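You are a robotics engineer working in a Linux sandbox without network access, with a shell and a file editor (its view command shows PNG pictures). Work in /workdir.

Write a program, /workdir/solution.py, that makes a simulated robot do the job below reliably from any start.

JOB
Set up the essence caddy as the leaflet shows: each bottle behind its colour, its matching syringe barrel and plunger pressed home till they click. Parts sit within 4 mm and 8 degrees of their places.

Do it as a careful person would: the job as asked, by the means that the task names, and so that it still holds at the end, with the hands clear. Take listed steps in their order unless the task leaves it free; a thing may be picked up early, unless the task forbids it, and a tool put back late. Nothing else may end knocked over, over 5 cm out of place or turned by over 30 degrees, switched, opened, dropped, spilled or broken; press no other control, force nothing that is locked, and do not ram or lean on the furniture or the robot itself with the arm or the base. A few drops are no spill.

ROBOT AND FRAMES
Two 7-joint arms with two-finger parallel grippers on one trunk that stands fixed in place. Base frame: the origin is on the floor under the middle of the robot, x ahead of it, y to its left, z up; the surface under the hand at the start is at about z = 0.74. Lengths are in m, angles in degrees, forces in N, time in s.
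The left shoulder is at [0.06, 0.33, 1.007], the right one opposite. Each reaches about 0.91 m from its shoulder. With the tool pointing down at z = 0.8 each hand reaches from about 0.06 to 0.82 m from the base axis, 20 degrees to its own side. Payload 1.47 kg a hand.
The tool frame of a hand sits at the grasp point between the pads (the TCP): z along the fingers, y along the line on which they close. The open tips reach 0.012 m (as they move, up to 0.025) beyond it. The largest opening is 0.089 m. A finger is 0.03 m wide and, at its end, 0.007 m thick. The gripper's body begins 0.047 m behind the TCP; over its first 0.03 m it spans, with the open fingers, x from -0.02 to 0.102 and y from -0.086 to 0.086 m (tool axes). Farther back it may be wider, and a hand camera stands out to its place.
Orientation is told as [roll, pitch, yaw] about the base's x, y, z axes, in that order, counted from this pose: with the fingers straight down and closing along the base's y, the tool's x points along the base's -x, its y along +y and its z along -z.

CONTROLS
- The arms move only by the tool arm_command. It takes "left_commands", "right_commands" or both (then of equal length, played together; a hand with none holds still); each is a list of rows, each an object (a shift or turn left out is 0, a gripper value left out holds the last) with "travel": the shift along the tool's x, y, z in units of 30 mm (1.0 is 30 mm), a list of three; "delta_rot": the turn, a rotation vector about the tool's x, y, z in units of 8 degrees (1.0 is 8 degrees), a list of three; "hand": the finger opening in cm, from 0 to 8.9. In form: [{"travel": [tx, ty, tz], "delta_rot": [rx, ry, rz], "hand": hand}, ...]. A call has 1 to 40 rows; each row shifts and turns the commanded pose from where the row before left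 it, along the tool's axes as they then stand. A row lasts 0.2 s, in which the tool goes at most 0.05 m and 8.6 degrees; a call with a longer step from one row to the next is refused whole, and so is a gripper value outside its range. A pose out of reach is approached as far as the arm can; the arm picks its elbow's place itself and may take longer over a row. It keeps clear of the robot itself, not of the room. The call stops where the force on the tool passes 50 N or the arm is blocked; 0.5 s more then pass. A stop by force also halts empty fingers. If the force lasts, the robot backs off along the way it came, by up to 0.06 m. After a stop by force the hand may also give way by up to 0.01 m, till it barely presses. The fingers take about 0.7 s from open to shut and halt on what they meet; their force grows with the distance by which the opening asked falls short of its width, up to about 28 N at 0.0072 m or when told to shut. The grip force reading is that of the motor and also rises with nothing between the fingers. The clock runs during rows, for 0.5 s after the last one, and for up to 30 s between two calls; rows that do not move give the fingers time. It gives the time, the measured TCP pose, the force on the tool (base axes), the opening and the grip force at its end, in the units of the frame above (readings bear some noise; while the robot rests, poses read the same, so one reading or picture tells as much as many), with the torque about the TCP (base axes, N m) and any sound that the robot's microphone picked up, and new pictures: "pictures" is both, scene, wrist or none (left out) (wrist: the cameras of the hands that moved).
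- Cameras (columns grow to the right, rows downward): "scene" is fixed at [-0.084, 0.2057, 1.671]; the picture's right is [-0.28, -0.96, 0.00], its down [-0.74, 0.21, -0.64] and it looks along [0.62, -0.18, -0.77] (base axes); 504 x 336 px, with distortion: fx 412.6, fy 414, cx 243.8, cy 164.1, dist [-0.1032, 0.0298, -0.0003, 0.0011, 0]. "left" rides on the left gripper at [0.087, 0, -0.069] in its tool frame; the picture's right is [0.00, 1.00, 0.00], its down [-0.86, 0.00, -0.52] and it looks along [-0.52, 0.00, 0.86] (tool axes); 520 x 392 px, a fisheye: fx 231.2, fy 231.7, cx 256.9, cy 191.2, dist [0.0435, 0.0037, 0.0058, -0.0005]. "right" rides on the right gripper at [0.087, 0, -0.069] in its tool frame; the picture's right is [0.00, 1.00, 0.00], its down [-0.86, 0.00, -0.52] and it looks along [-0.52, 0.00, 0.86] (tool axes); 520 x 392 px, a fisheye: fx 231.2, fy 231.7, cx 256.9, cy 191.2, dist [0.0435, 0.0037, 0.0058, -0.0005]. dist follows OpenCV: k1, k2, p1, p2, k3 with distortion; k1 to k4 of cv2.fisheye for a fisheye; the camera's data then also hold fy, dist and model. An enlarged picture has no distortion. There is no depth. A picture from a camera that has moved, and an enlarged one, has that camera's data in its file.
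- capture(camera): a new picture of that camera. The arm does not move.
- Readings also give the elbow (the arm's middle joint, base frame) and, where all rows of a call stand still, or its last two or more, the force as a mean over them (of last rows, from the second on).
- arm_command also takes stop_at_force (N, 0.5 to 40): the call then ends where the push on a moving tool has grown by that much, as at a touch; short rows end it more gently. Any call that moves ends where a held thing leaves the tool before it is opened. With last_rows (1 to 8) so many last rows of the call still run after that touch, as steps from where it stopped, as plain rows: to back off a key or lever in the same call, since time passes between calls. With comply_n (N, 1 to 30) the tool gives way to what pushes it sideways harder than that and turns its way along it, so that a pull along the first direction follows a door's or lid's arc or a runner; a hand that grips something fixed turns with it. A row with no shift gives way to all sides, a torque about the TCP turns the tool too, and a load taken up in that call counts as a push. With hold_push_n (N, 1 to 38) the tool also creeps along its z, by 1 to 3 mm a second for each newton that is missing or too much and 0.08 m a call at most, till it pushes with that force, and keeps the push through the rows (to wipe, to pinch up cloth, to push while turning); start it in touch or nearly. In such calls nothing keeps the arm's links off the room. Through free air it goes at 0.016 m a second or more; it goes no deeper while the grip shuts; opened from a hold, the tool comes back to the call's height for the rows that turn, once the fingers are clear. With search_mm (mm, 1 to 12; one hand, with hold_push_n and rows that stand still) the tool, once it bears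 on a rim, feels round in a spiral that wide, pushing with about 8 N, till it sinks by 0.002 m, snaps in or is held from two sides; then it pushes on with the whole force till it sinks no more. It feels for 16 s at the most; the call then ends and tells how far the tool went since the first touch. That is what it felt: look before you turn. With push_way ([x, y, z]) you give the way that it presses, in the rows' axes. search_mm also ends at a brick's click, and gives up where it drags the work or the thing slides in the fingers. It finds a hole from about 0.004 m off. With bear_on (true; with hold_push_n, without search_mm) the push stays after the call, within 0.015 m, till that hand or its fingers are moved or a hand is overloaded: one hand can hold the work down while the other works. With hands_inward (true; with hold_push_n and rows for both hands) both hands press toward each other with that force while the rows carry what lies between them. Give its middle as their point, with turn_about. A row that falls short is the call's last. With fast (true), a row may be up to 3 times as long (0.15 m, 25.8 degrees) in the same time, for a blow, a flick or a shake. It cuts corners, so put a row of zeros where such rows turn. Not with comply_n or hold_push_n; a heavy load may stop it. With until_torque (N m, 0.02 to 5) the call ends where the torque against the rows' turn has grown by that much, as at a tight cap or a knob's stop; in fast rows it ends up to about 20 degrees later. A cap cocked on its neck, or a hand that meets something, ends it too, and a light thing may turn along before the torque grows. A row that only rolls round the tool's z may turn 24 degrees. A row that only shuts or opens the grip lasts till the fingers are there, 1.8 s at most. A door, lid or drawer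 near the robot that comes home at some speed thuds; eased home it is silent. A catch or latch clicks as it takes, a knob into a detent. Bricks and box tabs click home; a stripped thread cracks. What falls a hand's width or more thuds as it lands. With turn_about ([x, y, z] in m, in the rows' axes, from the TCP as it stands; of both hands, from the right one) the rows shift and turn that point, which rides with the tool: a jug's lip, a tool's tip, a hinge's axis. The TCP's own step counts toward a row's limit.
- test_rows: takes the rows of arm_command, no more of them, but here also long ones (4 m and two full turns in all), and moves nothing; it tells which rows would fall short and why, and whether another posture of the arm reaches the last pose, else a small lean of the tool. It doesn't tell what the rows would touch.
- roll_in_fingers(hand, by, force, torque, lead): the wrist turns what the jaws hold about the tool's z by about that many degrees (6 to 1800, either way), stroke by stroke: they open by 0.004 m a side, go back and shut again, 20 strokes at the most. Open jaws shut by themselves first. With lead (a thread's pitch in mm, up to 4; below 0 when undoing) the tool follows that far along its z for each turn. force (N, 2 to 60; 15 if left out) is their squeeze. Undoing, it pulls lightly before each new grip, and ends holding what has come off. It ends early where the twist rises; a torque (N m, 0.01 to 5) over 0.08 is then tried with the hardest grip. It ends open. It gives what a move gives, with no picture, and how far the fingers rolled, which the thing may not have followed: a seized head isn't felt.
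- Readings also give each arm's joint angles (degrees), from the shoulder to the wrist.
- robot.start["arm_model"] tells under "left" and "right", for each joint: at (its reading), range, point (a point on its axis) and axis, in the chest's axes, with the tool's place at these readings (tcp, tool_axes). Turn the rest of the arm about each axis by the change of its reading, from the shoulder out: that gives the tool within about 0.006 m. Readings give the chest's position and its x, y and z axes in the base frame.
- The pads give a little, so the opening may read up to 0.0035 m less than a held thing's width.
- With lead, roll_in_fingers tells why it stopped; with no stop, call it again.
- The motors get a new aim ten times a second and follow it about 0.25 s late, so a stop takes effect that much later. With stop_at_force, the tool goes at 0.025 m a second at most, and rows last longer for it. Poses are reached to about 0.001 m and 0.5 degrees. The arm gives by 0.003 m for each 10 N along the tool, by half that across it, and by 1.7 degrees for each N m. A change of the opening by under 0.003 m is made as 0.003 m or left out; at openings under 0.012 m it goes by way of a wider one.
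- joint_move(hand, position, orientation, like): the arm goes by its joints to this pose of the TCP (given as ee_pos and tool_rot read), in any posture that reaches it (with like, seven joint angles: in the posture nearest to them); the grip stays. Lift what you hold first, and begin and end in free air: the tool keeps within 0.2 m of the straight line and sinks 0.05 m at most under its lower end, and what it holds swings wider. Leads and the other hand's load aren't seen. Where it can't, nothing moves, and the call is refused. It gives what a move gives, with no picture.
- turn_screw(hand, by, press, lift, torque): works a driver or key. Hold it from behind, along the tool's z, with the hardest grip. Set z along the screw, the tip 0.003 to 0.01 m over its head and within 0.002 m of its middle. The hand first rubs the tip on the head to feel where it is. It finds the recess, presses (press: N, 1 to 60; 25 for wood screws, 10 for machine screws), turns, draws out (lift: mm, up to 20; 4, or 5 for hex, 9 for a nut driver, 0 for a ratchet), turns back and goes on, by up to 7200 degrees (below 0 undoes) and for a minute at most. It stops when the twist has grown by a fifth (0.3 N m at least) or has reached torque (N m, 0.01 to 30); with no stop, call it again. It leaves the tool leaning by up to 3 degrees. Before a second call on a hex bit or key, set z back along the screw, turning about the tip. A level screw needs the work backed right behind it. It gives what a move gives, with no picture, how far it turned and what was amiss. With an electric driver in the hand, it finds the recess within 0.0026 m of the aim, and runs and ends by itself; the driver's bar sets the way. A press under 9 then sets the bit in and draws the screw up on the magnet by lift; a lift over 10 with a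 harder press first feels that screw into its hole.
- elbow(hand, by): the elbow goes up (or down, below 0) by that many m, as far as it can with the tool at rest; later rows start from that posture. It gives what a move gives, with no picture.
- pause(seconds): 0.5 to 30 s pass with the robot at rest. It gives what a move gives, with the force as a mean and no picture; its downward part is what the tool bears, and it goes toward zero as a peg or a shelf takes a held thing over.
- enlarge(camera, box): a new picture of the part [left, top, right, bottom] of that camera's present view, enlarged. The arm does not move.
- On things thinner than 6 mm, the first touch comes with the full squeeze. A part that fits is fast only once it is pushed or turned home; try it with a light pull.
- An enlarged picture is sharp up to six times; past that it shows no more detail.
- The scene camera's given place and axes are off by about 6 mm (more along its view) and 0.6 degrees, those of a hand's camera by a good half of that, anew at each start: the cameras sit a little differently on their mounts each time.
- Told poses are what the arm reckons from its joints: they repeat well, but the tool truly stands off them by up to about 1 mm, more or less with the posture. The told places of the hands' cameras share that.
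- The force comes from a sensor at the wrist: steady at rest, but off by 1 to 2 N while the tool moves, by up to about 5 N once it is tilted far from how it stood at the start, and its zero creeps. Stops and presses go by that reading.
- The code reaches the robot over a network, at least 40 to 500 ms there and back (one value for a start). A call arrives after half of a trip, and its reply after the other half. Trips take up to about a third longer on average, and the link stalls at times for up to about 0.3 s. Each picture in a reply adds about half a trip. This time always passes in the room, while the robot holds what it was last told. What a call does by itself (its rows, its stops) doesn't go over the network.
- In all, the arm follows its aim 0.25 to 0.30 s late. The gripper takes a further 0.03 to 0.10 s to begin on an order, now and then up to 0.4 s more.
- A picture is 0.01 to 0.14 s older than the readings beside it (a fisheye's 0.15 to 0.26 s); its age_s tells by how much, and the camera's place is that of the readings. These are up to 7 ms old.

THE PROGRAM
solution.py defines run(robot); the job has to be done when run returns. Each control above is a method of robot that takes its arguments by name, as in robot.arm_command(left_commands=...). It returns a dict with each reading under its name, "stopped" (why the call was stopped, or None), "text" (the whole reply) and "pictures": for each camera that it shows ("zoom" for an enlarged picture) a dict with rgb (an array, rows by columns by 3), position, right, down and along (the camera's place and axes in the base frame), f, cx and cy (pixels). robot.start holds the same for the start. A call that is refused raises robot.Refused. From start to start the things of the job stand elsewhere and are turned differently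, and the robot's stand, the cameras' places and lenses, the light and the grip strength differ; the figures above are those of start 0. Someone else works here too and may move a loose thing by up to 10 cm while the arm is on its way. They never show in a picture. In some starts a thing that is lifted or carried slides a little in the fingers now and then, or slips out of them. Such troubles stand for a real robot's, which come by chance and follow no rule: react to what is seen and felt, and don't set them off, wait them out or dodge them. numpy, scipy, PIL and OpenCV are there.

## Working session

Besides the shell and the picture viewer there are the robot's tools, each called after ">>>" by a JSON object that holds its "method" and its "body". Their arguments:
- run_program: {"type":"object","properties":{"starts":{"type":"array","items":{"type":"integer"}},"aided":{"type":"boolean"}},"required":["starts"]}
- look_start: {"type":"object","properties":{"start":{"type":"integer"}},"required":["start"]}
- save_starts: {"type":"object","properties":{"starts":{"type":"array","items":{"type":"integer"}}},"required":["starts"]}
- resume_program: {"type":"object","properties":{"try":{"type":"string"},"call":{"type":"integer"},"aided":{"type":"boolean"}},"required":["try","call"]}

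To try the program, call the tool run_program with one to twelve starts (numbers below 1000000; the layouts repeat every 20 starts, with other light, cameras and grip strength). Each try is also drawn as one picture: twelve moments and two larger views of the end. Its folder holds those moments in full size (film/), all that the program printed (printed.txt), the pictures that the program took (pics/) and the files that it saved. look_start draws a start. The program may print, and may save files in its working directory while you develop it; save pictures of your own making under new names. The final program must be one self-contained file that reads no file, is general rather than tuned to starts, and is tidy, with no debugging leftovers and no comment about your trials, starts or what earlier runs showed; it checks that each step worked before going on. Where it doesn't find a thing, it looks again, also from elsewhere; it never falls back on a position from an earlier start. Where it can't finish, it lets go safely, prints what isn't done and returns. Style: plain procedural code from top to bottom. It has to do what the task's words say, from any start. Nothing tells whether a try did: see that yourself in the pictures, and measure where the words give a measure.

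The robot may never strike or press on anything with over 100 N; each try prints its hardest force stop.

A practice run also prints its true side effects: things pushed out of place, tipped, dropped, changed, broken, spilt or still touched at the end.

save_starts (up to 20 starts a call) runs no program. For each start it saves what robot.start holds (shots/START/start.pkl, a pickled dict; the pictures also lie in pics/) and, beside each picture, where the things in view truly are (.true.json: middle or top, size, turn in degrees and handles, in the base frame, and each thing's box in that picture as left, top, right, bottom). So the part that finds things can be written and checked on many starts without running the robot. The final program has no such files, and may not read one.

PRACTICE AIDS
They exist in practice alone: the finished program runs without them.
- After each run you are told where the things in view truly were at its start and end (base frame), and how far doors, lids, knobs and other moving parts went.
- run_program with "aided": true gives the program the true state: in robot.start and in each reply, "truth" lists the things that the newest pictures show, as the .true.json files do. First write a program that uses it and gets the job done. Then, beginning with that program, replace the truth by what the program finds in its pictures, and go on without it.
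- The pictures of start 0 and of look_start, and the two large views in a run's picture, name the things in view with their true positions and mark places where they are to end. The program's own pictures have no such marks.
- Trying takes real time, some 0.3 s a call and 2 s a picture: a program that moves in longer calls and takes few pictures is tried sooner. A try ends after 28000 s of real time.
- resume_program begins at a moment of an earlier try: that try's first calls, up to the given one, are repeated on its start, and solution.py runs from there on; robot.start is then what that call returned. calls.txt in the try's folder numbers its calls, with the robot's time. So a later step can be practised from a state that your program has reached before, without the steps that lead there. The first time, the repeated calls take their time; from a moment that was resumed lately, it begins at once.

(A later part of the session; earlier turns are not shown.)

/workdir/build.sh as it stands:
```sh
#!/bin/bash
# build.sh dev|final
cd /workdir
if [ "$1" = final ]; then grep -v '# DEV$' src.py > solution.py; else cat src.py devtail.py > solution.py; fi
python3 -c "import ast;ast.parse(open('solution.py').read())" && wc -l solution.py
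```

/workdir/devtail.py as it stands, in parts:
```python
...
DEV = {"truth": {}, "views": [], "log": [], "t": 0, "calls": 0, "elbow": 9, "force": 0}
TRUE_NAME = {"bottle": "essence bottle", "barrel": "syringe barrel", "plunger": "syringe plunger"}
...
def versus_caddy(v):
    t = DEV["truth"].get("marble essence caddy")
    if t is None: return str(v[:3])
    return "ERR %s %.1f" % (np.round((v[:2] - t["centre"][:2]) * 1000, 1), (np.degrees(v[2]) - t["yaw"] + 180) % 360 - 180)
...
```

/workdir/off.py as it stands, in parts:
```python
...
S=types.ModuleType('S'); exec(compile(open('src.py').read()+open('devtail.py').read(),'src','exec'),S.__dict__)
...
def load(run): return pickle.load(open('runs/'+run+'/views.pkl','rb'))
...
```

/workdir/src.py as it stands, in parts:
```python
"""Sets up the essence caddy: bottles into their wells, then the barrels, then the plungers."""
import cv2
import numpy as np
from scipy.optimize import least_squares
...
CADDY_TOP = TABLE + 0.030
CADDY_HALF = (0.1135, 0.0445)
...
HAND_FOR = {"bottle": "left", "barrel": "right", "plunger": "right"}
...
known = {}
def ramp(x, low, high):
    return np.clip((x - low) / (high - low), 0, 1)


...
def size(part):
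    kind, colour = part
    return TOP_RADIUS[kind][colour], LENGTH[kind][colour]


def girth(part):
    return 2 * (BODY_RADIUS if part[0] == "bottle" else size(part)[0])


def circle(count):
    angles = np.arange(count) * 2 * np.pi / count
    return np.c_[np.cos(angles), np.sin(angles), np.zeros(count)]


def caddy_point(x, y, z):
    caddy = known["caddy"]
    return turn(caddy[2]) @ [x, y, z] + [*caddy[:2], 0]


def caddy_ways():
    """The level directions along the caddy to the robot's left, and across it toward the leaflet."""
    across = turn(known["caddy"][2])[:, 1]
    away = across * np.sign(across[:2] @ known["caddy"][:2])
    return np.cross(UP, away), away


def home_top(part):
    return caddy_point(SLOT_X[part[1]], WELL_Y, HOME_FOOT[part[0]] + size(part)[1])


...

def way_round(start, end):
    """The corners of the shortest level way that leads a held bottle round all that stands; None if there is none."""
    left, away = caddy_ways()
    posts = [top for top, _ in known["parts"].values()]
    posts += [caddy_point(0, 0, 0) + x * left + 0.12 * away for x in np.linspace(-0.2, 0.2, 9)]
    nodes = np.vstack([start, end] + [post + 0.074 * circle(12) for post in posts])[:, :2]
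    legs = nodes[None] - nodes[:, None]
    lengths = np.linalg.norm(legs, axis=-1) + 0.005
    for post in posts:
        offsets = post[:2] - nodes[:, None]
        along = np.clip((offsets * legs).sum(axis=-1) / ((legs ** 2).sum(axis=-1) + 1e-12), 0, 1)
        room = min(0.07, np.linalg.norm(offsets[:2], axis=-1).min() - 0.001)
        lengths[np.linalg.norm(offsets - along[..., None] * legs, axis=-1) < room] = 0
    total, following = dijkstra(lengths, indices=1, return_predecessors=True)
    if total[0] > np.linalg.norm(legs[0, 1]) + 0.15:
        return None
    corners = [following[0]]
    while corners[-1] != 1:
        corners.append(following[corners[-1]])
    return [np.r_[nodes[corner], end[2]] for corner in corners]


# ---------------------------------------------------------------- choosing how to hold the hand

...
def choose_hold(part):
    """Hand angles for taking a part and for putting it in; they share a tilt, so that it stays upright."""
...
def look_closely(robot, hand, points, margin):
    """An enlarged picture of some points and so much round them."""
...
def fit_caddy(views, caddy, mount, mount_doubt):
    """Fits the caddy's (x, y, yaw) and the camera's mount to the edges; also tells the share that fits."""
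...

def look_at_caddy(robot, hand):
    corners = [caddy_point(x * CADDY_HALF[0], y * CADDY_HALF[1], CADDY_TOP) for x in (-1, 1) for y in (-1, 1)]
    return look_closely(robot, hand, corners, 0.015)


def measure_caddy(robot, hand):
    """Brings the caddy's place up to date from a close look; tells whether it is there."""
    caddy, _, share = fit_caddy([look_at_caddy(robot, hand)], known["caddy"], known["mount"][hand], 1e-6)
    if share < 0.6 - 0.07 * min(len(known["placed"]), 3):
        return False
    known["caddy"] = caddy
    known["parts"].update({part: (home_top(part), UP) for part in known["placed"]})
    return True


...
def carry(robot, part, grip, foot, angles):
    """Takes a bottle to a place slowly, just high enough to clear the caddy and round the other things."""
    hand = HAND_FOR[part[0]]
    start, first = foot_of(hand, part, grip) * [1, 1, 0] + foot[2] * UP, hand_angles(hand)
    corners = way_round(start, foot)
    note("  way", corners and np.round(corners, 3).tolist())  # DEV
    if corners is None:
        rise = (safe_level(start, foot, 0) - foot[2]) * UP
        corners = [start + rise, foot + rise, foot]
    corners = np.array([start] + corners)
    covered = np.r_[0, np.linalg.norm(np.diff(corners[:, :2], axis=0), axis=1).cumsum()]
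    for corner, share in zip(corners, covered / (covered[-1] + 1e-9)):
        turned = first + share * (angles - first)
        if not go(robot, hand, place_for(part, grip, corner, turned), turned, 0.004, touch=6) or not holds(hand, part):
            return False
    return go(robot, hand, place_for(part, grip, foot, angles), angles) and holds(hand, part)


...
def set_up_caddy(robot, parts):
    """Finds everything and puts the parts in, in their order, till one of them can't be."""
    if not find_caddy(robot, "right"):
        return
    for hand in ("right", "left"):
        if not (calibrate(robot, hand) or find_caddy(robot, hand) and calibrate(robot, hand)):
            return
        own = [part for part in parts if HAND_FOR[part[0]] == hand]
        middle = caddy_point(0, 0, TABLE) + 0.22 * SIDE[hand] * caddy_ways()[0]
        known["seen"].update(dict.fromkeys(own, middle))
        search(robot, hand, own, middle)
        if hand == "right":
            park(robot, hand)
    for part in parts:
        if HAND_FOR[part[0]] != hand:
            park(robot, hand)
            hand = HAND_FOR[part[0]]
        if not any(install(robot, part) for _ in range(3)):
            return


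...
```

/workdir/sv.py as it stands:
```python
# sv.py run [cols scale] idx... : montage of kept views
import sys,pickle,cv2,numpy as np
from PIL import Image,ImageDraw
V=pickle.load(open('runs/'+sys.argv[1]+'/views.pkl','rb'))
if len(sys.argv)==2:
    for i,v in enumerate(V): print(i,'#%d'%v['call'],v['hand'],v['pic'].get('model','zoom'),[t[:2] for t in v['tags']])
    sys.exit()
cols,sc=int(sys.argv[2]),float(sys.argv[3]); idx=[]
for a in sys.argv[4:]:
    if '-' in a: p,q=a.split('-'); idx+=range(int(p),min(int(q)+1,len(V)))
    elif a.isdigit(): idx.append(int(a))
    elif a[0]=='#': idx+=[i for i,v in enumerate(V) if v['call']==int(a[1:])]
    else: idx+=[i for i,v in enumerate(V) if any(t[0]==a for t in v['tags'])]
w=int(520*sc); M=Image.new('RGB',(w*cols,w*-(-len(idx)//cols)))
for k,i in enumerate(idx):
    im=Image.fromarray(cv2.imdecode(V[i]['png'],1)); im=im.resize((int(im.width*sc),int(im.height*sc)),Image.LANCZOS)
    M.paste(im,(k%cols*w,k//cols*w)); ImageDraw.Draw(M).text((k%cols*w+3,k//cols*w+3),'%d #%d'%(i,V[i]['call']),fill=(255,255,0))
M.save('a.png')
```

```bash
cd /workdir; cat > ed.py <<'EOF'
s=open('src.py').read()
def rep(a,b,n=1):
    global s
    assert s.count(a)>=1,a
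    s=s.replace(a,b) if n==0 else s.replace(a,b,n)
def between(a,b,new):
    global s
    i=s.index(a); j=s.index(b,i) if b else len(s)
    s=s[:i]+new+s[j:]
def save(): open('src.py','w').write(s)
EOF
cat > e.py <<'EOF'
exec(open('ed.py').read())
rep('import cv2\n','from itertools import permutations\n\nimport cv2\n')
between('def way_round(','# ---------------------------------------------------------------- choosing','''def way_round(start, end, others):
    """The cost and the corners of a level way for a bottle, round the others and over the table; or (1, None)."""
    left, away = caddy_ways()
    posts = others + [caddy_point(0, 0, 0) + x * left + 0.12 * away for x in np.linspace(-0.2, 0.2, 9)]
    nodes = np.vstack([start, end] + [post + 0.073 * circle(12) for post in posts])[:, :2]
    legs = nodes[None] - nodes[:, None]
    table = np.array([start, *others, *caddy_corners()])[:, :2] @ circle(24)[:, :2].T
    outside = ramp((nodes @ circle(24)[:, :2].T - table.max(axis=0)).max(axis=1), 0.02, 0.04)
    costs = np.linalg.norm(legs, axis=-1) + 0.005 + 0.3 * (outside + outside[:, None])
    for post in posts:
        offsets = post[:2] - nodes[:, None]
        along = np.clip((offsets * legs).sum(axis=-1) / ((legs ** 2).sum(axis=-1) + 1e-12), 0, 1)
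        room = min(0.068, np.linalg.norm(offsets[:2], axis=-1).min() - 0.003)
        costs[np.linalg.norm(offsets - along[..., None] * legs, axis=-1) < room] = 0
    total, following = dijkstra(costs, indices=1, return_predecessors=True)
    if total[0] > 1:
        return 1, None
    corners = [following[0]]
    while corners[-1] != 1:
        corners.append(following[corners[-1]])
    return total[0], [np.r_[nodes[corner], end[2]] for corner in corners]


def cost_of_order(bottles):
    """What the ways to the wells cost in all, when the bottles go in that order."""
    tops, total = dict(known["seen"]), 0
    for part in bottles:
        total += way_round(tops.pop(part), home_top(part), list(tops.values()))[0]
        tops[part] = home_top(part)
    return total


''')
rep('''def caddy_ways():''','''def caddy_corners():
    return [caddy_point(x * CADDY_HALF[0], y * CADDY_HALF[1], CADDY_TOP) for x in (-1, 1) for y in (-1, 1)]


def caddy_ways():''')
between('def look_at_caddy','def measure_caddy','')
rep('look_at_caddy(robot, hand)','look_closely(robot, hand, caddy_corners(), 0.015)',0)
rep('''    caddy, _, share = fit_caddy([look_closely(robot, hand, caddy_corners(), 0.015)], known''','''    view = look_closely(robot, hand, caddy_corners(), 0.015)
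    caddy, _, share = fit_caddy([view], known''')
rep('corners = way_round(start, foot)','_, corners = way_round(start, foot, [top for top, _ in known["parts"].values()])')
rep('''    for part in parts:
        if HAND_FOR[part[0]] != hand:''','''    for part in [*min(permutations(parts[:3]), key=cost_of_order), *parts[3:]]:
        if HAND_FOR[part[0]] != hand:''')
save()
EOF
python3 e.py
cat > t_p.py <<'EOF'
from off import *
import itertools, matplotlib
matplotlib.use('Agg'); import matplotlib.pyplot as plt
L=pickle.load(open('layouts.pkl','rb')); fig,ax=plt.subplots(4,5,figsize=(14,9))
for s,T in L.items():
    c,_,y=T['marble essence caddy']; S.known.update(caddy=np.r_[c[:2],np.radians(y)],parts={},placed=[],seen={})
    P=[(k,c) for k in S.HAND_FOR for c in S.COLOURS]; A=ax.flat[s]
    for p in P:
        t=T.get(p[1]+' '+S.TRUE_NAME[p[0]])
        if t: S.known['seen'][p]=t[0]+[0,0,S.size(p)[1]/2]; S.known['parts'][p]=(S.known['seen'][p],S.UP); A.add_patch(plt.Circle((-t[0][1],t[0][0]),S.girth(p)/2,color=p[1]))
    C=np.array(S.caddy_corners())[[0,1,3,2,0]]; A.plot(-C[:,1],C[:,0],'k')
    order=min(itertools.permutations(P[:3]),key=S.cost_of_order); o=''
    for p in order:
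        S.DEV['log'].clear(); a=S.choose_hold(p); top=S.known['parts'].pop(p)[0]
        cost=S.DEV['log'][0].split('cost ')[1].split()[0]
        k,w=S.way_round(top,S.home_top(p),[t for t,_ in S.known['parts'].values()])
        o+=' | %s %s t%d %d>%d %.2f'%(p[1][0],cost,a[0,2],a[0,0],a[1,0],k)
        W=np.array([top]+(w or [S.home_top(p)])); A.plot(-W[:,1],W[:,0],'-' if w else ':',color=p[1])
        S.known['placed'].append(p); S.known['parts'][p]=(S.home_top(p),S.UP)
    A.set_aspect('equal'); A.set_title('%d '%s+''.join(p[1][0] for p in order),fontsize=9); A.tick_params(labelsize=6)
    print(s,o)
plt.tight_layout(); plt.savefig('a.png',dpi=85)
EOF
python3 t_p.py
```

```text
Traceback (most recent call last):
  File "/workdir/t_p.py", line 2, in <module>
    import itertools, matplotlib
ModuleNotFoundError: No module named 'matplotlib'
```

```bash
cd /workdir; cat > t_p.py <<'EOF'
from off import *
import itertools
L=pickle.load(open('layouts.pkl','rb')); M=np.full((4*190,5*250,3),255,np.uint8); COL=dict(red=(0,0,255),blue=(255,0,0),orange=(0,150,255))
for s,T in L.items():
    c,_,y=T['marble essence caddy']; S.known.update(caddy=np.r_[c[:2],np.radians(y)],parts={},placed=[],seen={})
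    px=lambda p:np.int32(np.array([s%5*250+145,s//5*190+105])-340*(np.array(p)-c)[...,[1,0]])
    P=[(k,c) for k in S.HAND_FOR for c in S.COLOURS]
    for p in P:
        t=T.get(p[1]+' '+S.TRUE_NAME[p[0]])
        if t: S.known['seen'][p]=t[0]+[0,0,S.size(p)[1]/2]; S.known['parts'][p]=(S.known['seen'][p],S.UP); cv2.circle(M,px(t[0]).tolist(),int(170*S.girth(p)),COL[p[1]],-1)
    cv2.polylines(M,[px(np.array(S.caddy_corners())[[0,1,3,2]])],True,(0,0,0))
    order=min(itertools.permutations(P[:3]),key=S.cost_of_order); o=''
    for p in order:
        S.DEV['log'].clear(); a=S.choose_hold(p); top=S.known['parts'].pop(p)[0]
        cost=S.DEV['log'][0].split('cost ')[1].split()[0]
        k,w=S.way_round(top,S.home_top(p),[t for t,_ in S.known['parts'].values()])
        o+=' | %s %s t%d %d>%d %.2f'%(p[1][0],cost,a[0,2],a[0,0],a[1,0],k)
        cv2.polylines(M,[px([top]+(w or [S.home_top(p)]))],False,COL[p[1]],1 if w else 3,cv2.LINE_AA)
        S.known['placed'].append(p); S.known['parts'][p]=(S.home_top(p),S.UP)
    cv2.putText(M,'%d '%s+''.join(p[1][0] for p in order),(s%5*250+170,s//5*190+30),0,0.5,(0,0,0))
    print(s,o)
cv2.imwrite('a.png',M)
EOF
python3 t_p.py
```

```text
0  | o 17.6 t30 -22>-37 0.37 | b 6.1 t5 -17>8 0.18 | r 4.3 t0 -14>4 0.14
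1  | o 8.4 t0 55>-64 0.42 | b 4.2 t0 -60>-59 0.18 | r 8.1 t0 -82>-62 0.20
2  | b 5.9 t0 -61>-52 0.17 | r 6.9 t0 -84>-55 0.13 | o 3.9 t0 40>-48 0.54
3  | o 4.9 t5 9>-83 0.39 | b 4.4 t0 -16>-83 0.19 | r 7.9 t0 -67>36 0.17
4  | r 4.8 t0 27>-24 0.30 | b 3.9 t0 -13>-66 0.20 | o 4.2 t0 -18>-67 0.24
5  | b 3.6 t0 -14>-64 0.19 | r 4.1 t0 -2>-66 0.17 | o 4.2 t0 3>-81 0.43
6  | o 5.9 t0 55>-57 0.37 | b 4.2 t0 -60>-61 0.18 | r 5.2 t0 -108>-54 0.14
7  | o 3.9 t0 41>-51 0.39 | b 7.6 t0 -20>-56 0.24 | r 4.3 t0 -83>-51 0.14
8  | b 3.7 t0 -43>-59 0.17 | r 4.5 t0 -54>-52 0.18 | o 3.4 t0 7>-54 0.48
9  | b 3.8 t0 -58>-56 0.17 | r 4.7 t0 27>-59 0.18 | o 3.5 t0 19>-62 0.44
10  | o 4.6 t0 12>-68 0.41 | b 5.9 t0 52>-78 0.20 | r 17.5 t20 -143>-77 0.17
11  | o 10.1 t0 -56>-53 0.39 | b 4.3 t0 -55>-66 0.18 | r 4.0 t0 -4>-68 0.18
12  | b 4.4 t0 -62>-68 0.18 | r 4.3 t0 -14>-71 0.15 | o 3.9 t0 0>-64 0.43
13  | b 15.5 t20 -27>-27 0.17 | r 7.3 t10 5>17 0.10 | o 25.3 t35 -6>6 0.47
14  | o 7.3 t0 10>-45 1.00 | b 7.7 t0 -12>-39 0.18 | r 12.5 t10 -137>-51 0.13
15  | b 4.4 t0 57>-59 0.22 | o 4.7 t5 26>-69 0.51 | r 16.0 t15 -119>-78 0.17
16  | b 6.8 t0 -46>-67 0.24 | r 14.0 t10 -123>-76 0.18 | o 4.5 t0 -31>-65 0.46
17  | o 3.4 t0 -3>-63 0.44 | b 5.9 t0 -65>-66 0.17 | r 8.5 t0 -79>-58 0.16
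18  | r 4.4 t0 -38>-58 0.13 | b 7.8 t0 -36>-54 0.32 | o 9.1 t10 20>-59 0.46
19  | b 7.3 t0 -32>-54 0.19 | r 4.6 t0 6>-58 0.14 | o 8.8 t0 -10>-119 0.45
```

View /workdir/a.png

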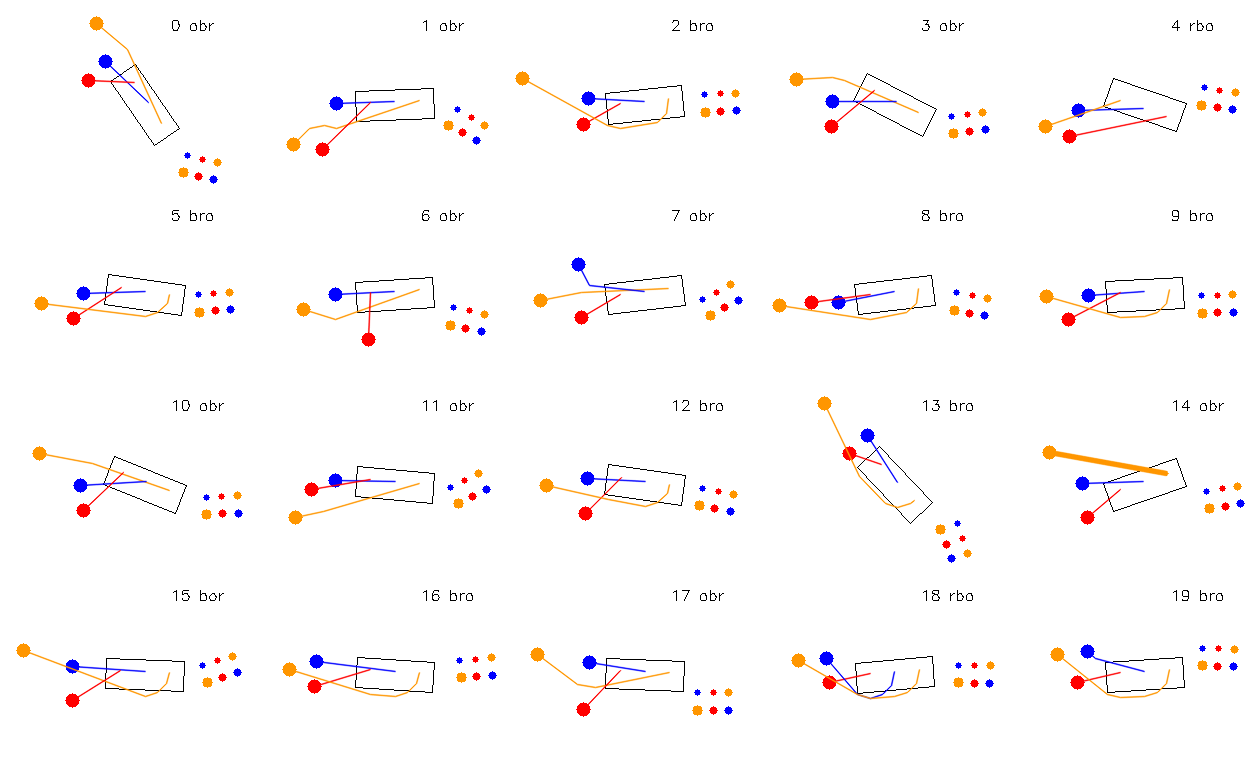

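```bash
cd /workdir; ./build.sh dev; cat > sl.sh <<'EOF'
#!/bin/bash
# sl.sh prefix : the notable lines of a batch
for d in runs/$1_*; do echo "== $d $(tail -1 $d/printed.txt | cut -c1-80)"; grep -E "TROUBLE|FAILED|MOVED|Traceback|Error|clicked False|score 0\.[0-4]|share 0\.[0-5]|END|true tilt ([3-9]|[1-9][0-9])" $d/log.txt | cut -c1-${2:-230} | head -${3:-12}; done
EOF
chmod +x sl.sh
```

```text
993 solution.py
```

>>> {"method": "run_program", "body": {"starts": [42,48,44,50], "aided": true}}

```text
start 42: the program ran to its end; ended at 455 s after 230 calls; force stops 0; side effects: none; picture: runs/019_start42/film.png
truly, at the start (base frame, m): marble essence caddy middle [0.364, 0.038, 0.755], turned -84.0 degrees; red essence bottle middle [0.307, 0.219, 0.784], turned 157.0 degrees; blue essence bottle middle [0.383, 0.204, 0.784], turned 70.0 degrees; orange essence bottle middle [0.443, 0.398, 0.784], turned 90.0 degrees; red syringe barrel middle [0.345, -0.185, 0.782], turned -88.0 degrees; red syringe plunger middle [0.397, -0.183, 0.785], turned -88.0 degrees; blue syringe barrel middle [0.347, -0.231, 0.79], turned -88.0 degrees; blue syringe plunger middle [0.395, -0.137, 0.793], turned -88.0 degrees; orange syringe barrel middle [0.343, -0.139, 0.796], turned -88.0 degrees; orange syringe plunger middle [0.399, -0.229, 0.799], turned -88.0 degrees; syringe block middle [0.371, -0.184, 0.76], turned -88.0 degrees; light switch rocker middle [0.685, 0.1, 1.193], turned to 7.0 degrees (shut -7.0, open 7.0); essence caddy leaflet middle [0.561, 0.06, 0.873], turned -90.0 degrees
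truly, at the end (base frame, m): marble essence caddy middle [0.364, 0.037, 0.755], turned -84.0 degrees; red essence bottle middle [0.307, 0.219, 0.784], turned 157.0 degrees; blue essence bottle middle [0.375, 0.039, 0.792], turned 81.0 degrees; orange essence bottle middle [0.382, -0.034, 0.792], turned -3.0 degrees; red syringe barrel middle [0.345, -0.185, 0.782], turned -88.0 degrees; red syringe plunger middle [0.397, -0.183, 0.785], turned -88.0 degrees; blue syringe barrel middle [0.347, -0.231, 0.79], turned -88.0 degrees; blue syringe plunger middle [0.395, -0.137, 0.793], turned -88.0 degrees; orange syringe barrel middle [0.343, -0.139, 0.796], turned -88.0 degrees; orange syringe plunger middle [0.399, -0.229, 0.799], turned -88.0 degrees; white spray pump middle [0.405, 0.58, 0.802], turned -90.0 degrees; pump block middle [0.405, 0.58, 0.786], turned -90.0 degrees; syringe block middle [0.371, -0.184, 0.76], turned -88.0 degrees; scrap tray middle [0.295, 0.53, 0.752], turned -90.0 degrees; essence caddy leaflet middle [0.561, 0.06, 0.873], turned -90.0 degrees
truly, parts that move: light switch rocker turns from -7 (shut) to 7 (open) degrees: 7 at the start, 7 to 7 on the way, 7 at the end
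Not done: red bottle, orange barrel, blue barrel, red barrel, orange plunger, blue plunger, red plunger

start 48: the program ran to its end; ended at 560 s after 343 calls; force stops 0; side effects: none; picture: runs/019_start48/film.png
truly, at the start (base frame, m): marble essence caddy middle [0.549, 0.05, 0.755], turned -83.0 degrees; red essence bottle middle [0.527, 0.296, 0.784], turned -63.0 degrees; blue essence bottle middle [0.527, 0.216, 0.784], turned -101.0 degrees; orange essence bottle middle [0.517, 0.391, 0.784], turned -59.0 degrees; red syringe barrel middle [0.496, -0.169, 0.782], turned -100.0 degrees; red syringe plunger middle [0.548, -0.178, 0.785], turned -100.0 degrees; blue syringe barrel middle [0.489, -0.214, 0.79], turned -100.0 degrees; blue syringe plunger middle [0.555, -0.132, 0.793], turned -100.0 degrees; orange syringe barrel middle [0.504, -0.124, 0.796], turned -100.0 degrees; orange syringe plunger middle [0.54, -0.223, 0.799], turned -100.0 degrees; syringe block middle [0.522, -0.173, 0.76], turned -100.0 degrees; essence caddy leaflet middle [0.743, 0.071, 0.873], turned -92.0 degrees
truly, at the end (base frame, m): marble essence caddy middle [0.549, 0.05, 0.755], turned -83.0 degrees; red essence bottle middle [0.553, 0.123, 0.792], turned -61.0 degrees; blue essence bottle middle [0.56, 0.052, 0.792], turned -94.0 degrees; orange essence bottle middle [0.568, -0.02, 0.792], turned -121.0 degrees; red syringe barrel middle [0.553, 0.123, 0.862], turned -57.0 degrees; red syringe plunger middle [0.553, 0.123, 0.878], turned -75.0 degrees; blue syringe barrel middle [0.56, 0.052, 0.87], turned -27.0 degrees; blue syringe plunger middle [0.56, 0.052, 0.886], turned -99.0 degrees; orange syringe barrel middle [0.568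, -0.02, 0.876], turned -51.0 degrees; orange syringe plunger middle [0.568, -0.02, 0.892], turned -98.0 degrees; scrap tray middle [0.495, 0.53, 0.752], turned -90.0 degrees; white spray pump middle [0.605, 0.58, 0.802], turned -90.0 degrees; syringe block middle [0.522, -0.173, 0.76], turned -100.0 degrees; pump block middle [0.605, 0.58, 0.786], turned -90.0 degrees
The caddy is set up.

start 44: the program ran to its end; ended at 487 s after 303 calls; force stops 0; side effects: none; picture: runs/019_start44/film.png
truly, at the start (base frame, m): marble essence caddy middle [0.456, 0.043, 0.755], turned 71.0 degrees; red essence bottle middle [0.362, 0.265, 0.784], turned -67.0 degrees; blue essence bottle middle [0.441, 0.24, 0.784], turned 149.0 degrees; orange essence bottle middle [0.393, 0.336, 0.784], turned 13.0 degrees; red syringe barrel middle [0.448, -0.169, 0.782], turned -98.0 degrees; red syringe plunger middle [0.5, -0.177, 0.785], turned -98.0 degrees; blue syringe barrel middle [0.442, -0.215, 0.79], turned -98.0 degrees; blue syringe plunger middle [0.507, -0.132, 0.793], turned -98.0 degrees; orange syringe barrel middle [0.455, -0.124, 0.796], turned -98.0 degrees; orange syringe plunger middle [0.493, -0.223, 0.799], turned -98.0 degrees; essence caddy leaflet middle [0.653, 0.096, 0.873], turned -89.0 degrees; syringe block middle [0.474, -0.173, 0.76], turned -98.0 degrees; light switch rocker middle [0.785, 0.1, 1.193], turned to 7.0 degrees (shut -7.0, open 7.0); white spray pump middle [0.505, 0.58, 0.802], turned -90.0 degrees; scrap tray middle [0.395, 0.53, 0.752], turned -90.0 degrees; pump block middle [0.505, 0.58, 0.786], turned -90.0 degrees
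truly, at the end (base frame, m): marble essence caddy middle [0.456, 0.043, 0.755], turned 71.0 degrees; red essence bottle middle [0.423, -0.021, 0.792], turned -120.0 degrees; blue essence bottle middle [0.446, 0.046, 0.792], turned 96.0 degrees; orange essence bottle middle [0.469, 0.113, 0.792], turned -76.0 degrees; red syringe barrel middle [0.423, -0.021, 0.862], turned -40.0 degrees; red syringe plunger middle [0.423, -0.021, 0.878], turned -80.0 degrees; blue syringe barrel middle [0.446, 0.046, 0.87], turned -51.0 degrees; blue syringe plunger middle [0.446, 0.046, 0.886], turned -102.0 degrees; orange syringe barrel middle [0.469, 0.113, 0.876], turned -26.0 degrees; orange syringe plunger middle [0.469, 0.113, 0.892], turned -84.0 degrees; white spray pump middle [0.505, 0.58, 0.802], turned -90.0 degrees; scrap tray middle [0.395, 0.53, 0.752], turned -90.0 degrees; pump block middle [0.505, 0.58, 0.786], turned -90.0 degrees; syringe block middle [0.474, -0.173, 0.76], turned -98.0 degrees
truly, parts that move: light switch rocker turns from -7 (shut) to 7 (open) degrees: 7 at the start, 7 to 7 on the way, 7 at the end
The caddy is set up.

start 50: the program ran to its end; ended at 48 s after 25 calls; force stops 0; side effects: none; picture: runs/019_start50/film.png
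truly, at the start (base frame, m): marble essence caddy middle [0.338, 0.104, 0.755], turned -112.0 degrees; red essence bottle middle [0.262, 0.283, 0.784], turned -94.0 degrees; blue essence bottle middle [0.338, 0.294, 0.784], turned 64.0 degrees; orange essence bottle middle [0.43, 0.412, 0.784], turned -66.0 degrees; red syringe barrel middle [0.253, -0.125, 0.782], turned -87.0 degrees; red syringe plunger middle [0.305, -0.122, 0.785], turned -87.0 degrees; blue syringe barrel middle [0.255, -0.171, 0.79], turned -87.0 degrees; blue syringe plunger middle [0.302, -0.076, 0.793], turned -87.0 degrees; orange syringe barrel middle [0.251, -0.079, 0.796], turned -87.0 degrees; orange syringe plunger middle [0.307, -0.168, 0.799], turned -87.0 degrees; essence caddy leaflet middle [0.563, 0.107, 0.873], turned -90.0 degrees; syringe block middle [0.279, -0.124, 0.76], turned -87.0 degrees; white spray pump middle [0.405, 0.63, 0.802], turned -90.0 degrees
truly, at the end (base frame, m): marble essence caddy middle [0.338, 0.104, 0.755], turned -112.0 degrees; red essence bottle middle [0.262, 0.283, 0.784], turned -94.0 degrees; blue essence bottle middle [0.338, 0.294, 0.784], turned 64.0 degrees; orange essence bottle middle [0.43, 0.412, 0.784], turned -66.0 degrees; red syringe barrel middle [0.253, -0.125, 0.782], turned -87.0 degrees; red syringe plunger middle [0.305, -0.122, 0.785], turned -87.0 degrees; blue syringe barrel middle [0.255, -0.171, 0.79], turned -87.0 degrees; blue syringe plunger middle [0.302, -0.076, 0.793], turned -87.0 degrees; orange syringe barrel middle [0.251, -0.079, 0.796], turned -87.0 degrees; orange syringe plunger middle [0.307, -0.168, 0.799], turned -87.0 degrees; white spray pump middle [0.405, 0.63, 0.802], turned -90.0 degrees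; pump block middle [0.405, 0.63, 0.786], turned -90.0 degrees; scrap tray middle [0.295, 0.58, 0.752], turned -90.0 degrees; essence caddy leaflet middle [0.563, 0.107, 0.873], turned -90.0 degrees; syringe block middle [0.279, -0.124, 0.76], turned -87.0 degrees
Not done: orange bottle, blue bottle, red bottle, orange barrel, blue barrel, red barrel, orange plunger, blue plunger, red plunger
```

```bash
cd /workdir; ./sl.sh 019; cut -c1-170 runs/019_start50/log.txt | head; grep -A28 "top ('bottle', 'orange')" runs/019_start42/log.txt | tail -22 | cut -c1-170 | head -14
```

```text
== runs/019_start42 Not done: red bottle, orange barrel, blue barrel, red barrel, orange plunger, bl
106.2 #63 top ('bottle', 'blue') score 0.99 share 0.57 ERR [-1.5  3.3 -0. ] true tilt 0
131.6 #71 FAILED ('bottle', 'blue') holds True 0.044 foot [0.375  0.0393 0.7648] from [0.3818 0.2056 0.74  ]
178.5 #96 top ('bottle', 'blue') score 0.99 share 0.57 ERR [-0.6  2.8 -0. ] true tilt 0
219.7 #115 top ('bottle', 'orange') score 0.95 share 0.56 ERR [-3.2 -1.1 -0. ] true tilt 0
242.3 #120 GO FAILED left [0.312 0.076 0.836] [-21.  -0.   0.] off [53.6 98.9 -0. ] [-1.  0. -0.] [3.7, -11.9, 24.0, 152.8, 7.4, 38.7, 20.1]
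242.3 #120 FAILED ('bottle', 'orange') holds True 0.0437 foot [0.3657 0.1749 0.782 ] from [0.4418 0.3979 0.74  ]
290.7 #144 top ('bottle', 'orange') score 0.94 share 0.12 ERR [-2.3 -1.  -0. ] true tilt 0
323.3 #163 top ('bottle', 'orange') score 0.95 share 0.58 ERR [-2.6 -1.3 -0. ] true tilt 0
384.9 #188 top ('bottle', 'red') score 0.92 share 0.03 ERR [ 0.8 -0.8 -0. ] true tilt 0
417.4 #207 top ('bottle', 'red') score 0.91 share 0.06 ERR [-0.5 -1.  -0. ] true tilt 0
446.9 #226 top ('bottle', 'red') score 0.92 share 0.07 ERR [-0.5 -1.1 -0. ] true tilt 0
455.2 #230 END calls 230 pictures 74 lowest elbow 1.104 real 461
== runs/019_start44 The caddy is set up.
 87.9 #64 top ('bottle', 'red') score 0.95 share 0.58 ERR [-2.1 -0.8 -0. ] true tilt 0
131.4 #84 top ('bottle', 'blue') score 0.93 share 0.57 ERR [-2.3  1.  -0. ] true tilt 0
173.3 #105 top ('bottle', 'orange') score 0.94 share 0.56 ERR [-2.3 -0.5 -0. ] true tilt 0
486.5 #303 END calls 303 pictures 64 lowest elbow 1.213 real 536
== runs/019_start48 The caddy is set up.
 86.2 #61 TRUTH MOVED blue essence bottle [0.527, 0.216, 0.784] [0.577, 0.217, 0.784]
 86.2 #62 top ('bottle', 'blue') score 0.00 share 0.00 ERR [-52.8  14.4  -0. ] true tilt 0
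107.3 #80 top ('bottle', 'blue') score 0.97 share 0.56 ERR [-0.5  1.8 -0. ] true tilt 0
152.1 #103 top ('bottle', 'red') score 0.98 share 0.58 ERR [-0.8  2.4 -0. ] true tilt 0
195.5 #125 top ('bottle', 'orange') score 0.97 share 0.56 ERR [-2.8 -0.3 -0. ] true tilt 0
559.8 #343 END calls 343 pictures 71 lowest elbow 1.19 real 593
== runs/019_start50 Not done: orange bottle, blue bottle, red bottle, orange barrel, blue barrel, re
 21.1 #9 caddy 1 share 0.47 ERR [4.3 0.6] -0.5 [ 0. -0. -0. -0. -0. -0.]
 27.8 #14 caddy 1 share 0.53 ERR [1.9 1.1] -0.3 [ 0. -0. -0. -0. -0. -0.]
 31.6 #17 caddy 1 share 0.53 ERR [3.9 4.3] -0.3 [ 0. -0. -0. -0.  0.  0.]
 36.3 #20 caddy 1 share 0.54 ERR [ 4.4 -0.7] -0.3 [ 0. -0. -0. -0. -0. -0.]
 47.8 #25 END calls 25 pictures 12 lowest elbow 1.1929 real 41
 21.1 #8 spot caddy 0.30 [0.342  0.104  4.3284]
 21.1 #9 caddy 1 share 0.47 ERR [4.3 0.6] -0.5 [ 0. -0. -0. -0. -0. -0.]
 24.7 #11 spot caddy 0.03 None
 27.8 #13 spot caddy 0.52 [0.342  0.104  4.3284]
 27.8 #14 caddy 1 share 0.53 ERR [1.9 1.1] -0.3 [ 0. -0. -0. -0. -0. -0.]
 31.6 #16 spot caddy 0.34 [0.342  0.108  4.3284]
 31.6 #17 caddy 1 share 0.53 ERR [3.9 4.3] -0.3 [ 0. -0. -0. -0.  0.  0.]
 36.3 #19 spot caddy 0.26 [0.346  0.104  4.3284]
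 36.3 #20 caddy 1 share 0.54 ERR [ 4.4 -0.7] -0.3 [ 0. -0. -0. -0. -0. -0.]
 40.6 #22 spot caddy 0.03 None
361.9 #174 held ('bottle', 'orange') ERR [-0.2  1.9 -0.1] true tilt 0
367.6 #175     ! stopped in row 22 (left hand): the force on the tool changed by as much as was asked None
367.6 #175   set down 0.7479 [0.1, 0.1, -0.1]
374.5 #180 top ('bottle', 'orange') score 1.00 share 1.00 ERR [-0.1  1.4 -0. ] true tilt 0
376.7 #182 caddy 1 share 0.97 ERR [1.  1.4] -0.4 [ 1.3  0.6  2.3 -0.4 -3.1  8.8]
376.7 #182 plan ('bottle', 'red') cost 7.0 [[-84.0, 0.0, 0.0], [-55.0, 0.0, 0.0]]
380.1 #184 top ('bottle', 'red') score 1.00 share 1.00 ERR [-0.4  0.4 -0. ] true tilt 0
384.9 #188 top ('bottle', 'red') score 0.92 share 0.03 ERR [ 0.8 -0.8 -0. ] true tilt 0
389.3 #191 caddy 1 share 0.99 ERR [0.7 1.4] -0.5 [ 1.3  0.6  2.3 -0.4 -3.1  8.8]
399.3 #198 spot ('bottle', 'red') 0.75 ERR [ 1.7 -1.9 -0. ] true tilt 0
399.3 #198 spot ('bottle', 'red') 0.17 ERR [ 201.7 -159.9   -0. ] true tilt 0
405.2 #200 top ('bottle', 'red') score 1.00 share 1.00 ERR [-0.3 -0.2 -0. ] true tilt 0
405.2 #200 plan ('bottle', 'red') cost 7.0 [[-84.0, 0.0, 0.0], [-55.0, 0.0, 0.0]]
410.8 #202 top ('bottle', 'red') score 1.00 share 1.00 ERR [-0.2  0.5 -0. ] true tilt 0
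```

```bash
cd /workdir; awk '{t=$1+0} (t>100 && t<150) || (t>215 && t<265) || (t>330 && t<365)' runs/019_start42/log.txt | cut -c1-200; grep -hE "set down|held" runs/019_start4[48]/log.txt | cut -c1-100
```

```text
101.1 #59 top ('bottle', 'blue') score 1.00 share 1.00 ERR [-1.2  1.6 -0. ] true tilt 0
106.2 #63 top ('bottle', 'blue') score 0.99 share 0.57 ERR [-1.5  3.3 -0. ] true tilt 0
114.9 #65 grip ('bottle', 'blue') 0.0445 24.7
114.9 #65   way [[0.375, 0.04, 0.782]]
128.2 #70 held ('bottle', 'blue') ERR [-0.2  1.7 -0.2] true tilt 0
131.6 #71     ! stopped in row 11 (left hand): the force on the tool changed by as much as was asked None
131.6 #71   set down 0.7648 [-0.1, 0.1, -1.3]
131.6 #71 FAILED ('bottle', 'blue') holds True 0.044 foot [0.375  0.0393 0.7648] from [0.3818 0.2056 0.74  ]
131.6 #71   way [[0.382, 0.206, 0.782]]
219.7 #115 top ('bottle', 'orange') score 0.95 share 0.56 ERR [-3.2 -1.1 -0. ] true tilt 0
227.8 #117 grip ('bottle', 'orange') 0.0445 25.1
227.8 #117   way [[0.37, 0.183, 0.782], [0.312, 0.076, 0.782], [0.302, 0.039, 0.782], [0.312, 0.003, 0.782], [0.339, -0.024, 0.782], [0.382, -0.032, 0.782]]
242.3 #120     ! stopped in row 2 (left hand): the force on the tool changed by as much as was asked None
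242.3 #120 GO FAILED left [0.312 0.076 0.836] [-21.  -0.   0.] off [53.6 98.9 -0. ] [-1.  0. -0.] [3.7, -11.9, 24.0, 152.8, 7.4, 38.7, 20.1]
242.3 #120 FAILED ('bottle', 'orange') holds True 0.0437 foot [0.3657 0.1749 0.782 ] from [0.4418 0.3979 0.74  ]
242.3 #120   way [[0.442, 0.398, 0.782]]
257.4 #123     ! stopped in row 12 (left hand): the force on the tool changed by as much as was asked None
257.4 #123   set down 0.7619 [0.3, 0.2, -0.2]
264.6 #127 caddy 1 share 0.99 ERR [0.6 1.6] -0.5 [ 1.3  0.6  2.3 -0.4 -3.1  8.8]
332.8 #166 grip ('bottle', 'orange') 0.044 22.0
332.8 #166   way [[0.37, 0.183, 0.782], [0.312, 0.076, 0.782], [0.302, 0.039, 0.782], [0.312, 0.003, 0.782], [0.338, -0.024, 0.782], [0.382, -0.032, 0.782]]
361.9 #174 held ('bottle', 'orange') ERR [-0.2  1.9 -0.1] true tilt 0
111.0 #69 held ('bottle', 'red') ERR [-1.  -0.3 -0.2] true tilt 0
116.2 #70   set down 0.7479 [0.2, 0.3, 0.0]
151.5 #90 held ('bottle', 'blue') ERR [-0.7  0.3  0.1] true tilt 0
156.7 #91   set down 0.7478 [0.1, 0.1, 0.5]
194.0 #110 held ('bottle', 'orange') ERR [-0.4  0.4  0.2] true tilt 0
199.2 #111   set down 0.7480 [0.2, 0.1, 0.4]
231.7 #134 held ('barrel', 'orange') ERR [-0.1 -1.2 -0.3] true tilt 0
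272.0 #162 held ('barrel', 'blue') ERR [ 0.1 -1.2  0.2] true tilt 0
311.6 #190 held ('barrel', 'red') ERR [-0.3 -0.7 -0.6] true tilt 0
352.9 #219 held ('plunger', 'orange') ERR [ 0.1 -1.3 -0.2] true tilt 0
404.6 #252 held ('plunger', 'blue') ERR [-0.1 -0.7 -0.3] true tilt 0
455.5 #285 held ('plunger', 'red') ERR [-0.5 -0.4 -0.4] true tilt 0
129.4 #88 held ('bottle', 'blue') ERR [-1.3  0.3 -0.1] true tilt 0
134.9 #89   set down 0.7481 [0.2, 0.6, 0.0]
173.2 #110 held ('bottle', 'red') ERR [-1.2  0.5 -0.4] true tilt 0
178.5 #111   set down 0.7482 [-0.4, 0.1, -0.2]
229.5 #134 held ('bottle', 'orange') ERR [-0.   0.1  0.4] true tilt 0
235.1 #135   set down 0.7480 [0.5, 0.1, -0.2]
268.9 #158 held ('barrel', 'orange') ERR [-0.1 -0.5  0. ] true tilt 0
314.7 #188 held ('barrel', 'blue') ERR [ 0.4 -1.2  0.1] true tilt 1
359.5 #218 held ('barrel', 'red') ERR [-0.1 -1.   0.6] true tilt 0
409.7 #252 held ('plunger', 'orange') ERR [-0.6 -1.1 -0.4] true tilt 1
464.5 #286 held ('plunger', 'blue') ERR [-0.2 -1.   0. ] true tilt 1
523.2 #323 held ('plunger', 'red') ERR [ 0.  -0.5 -0.1] true tilt 1
```

```bash
cd /workdir; python3 sv.py 019_start48 5 0.5 held; python3 sv.py 019_start48 | head -3
```

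```text
0 #0 left fisheye []
1 #0 right fisheye []
2 #7 right fisheye []
```

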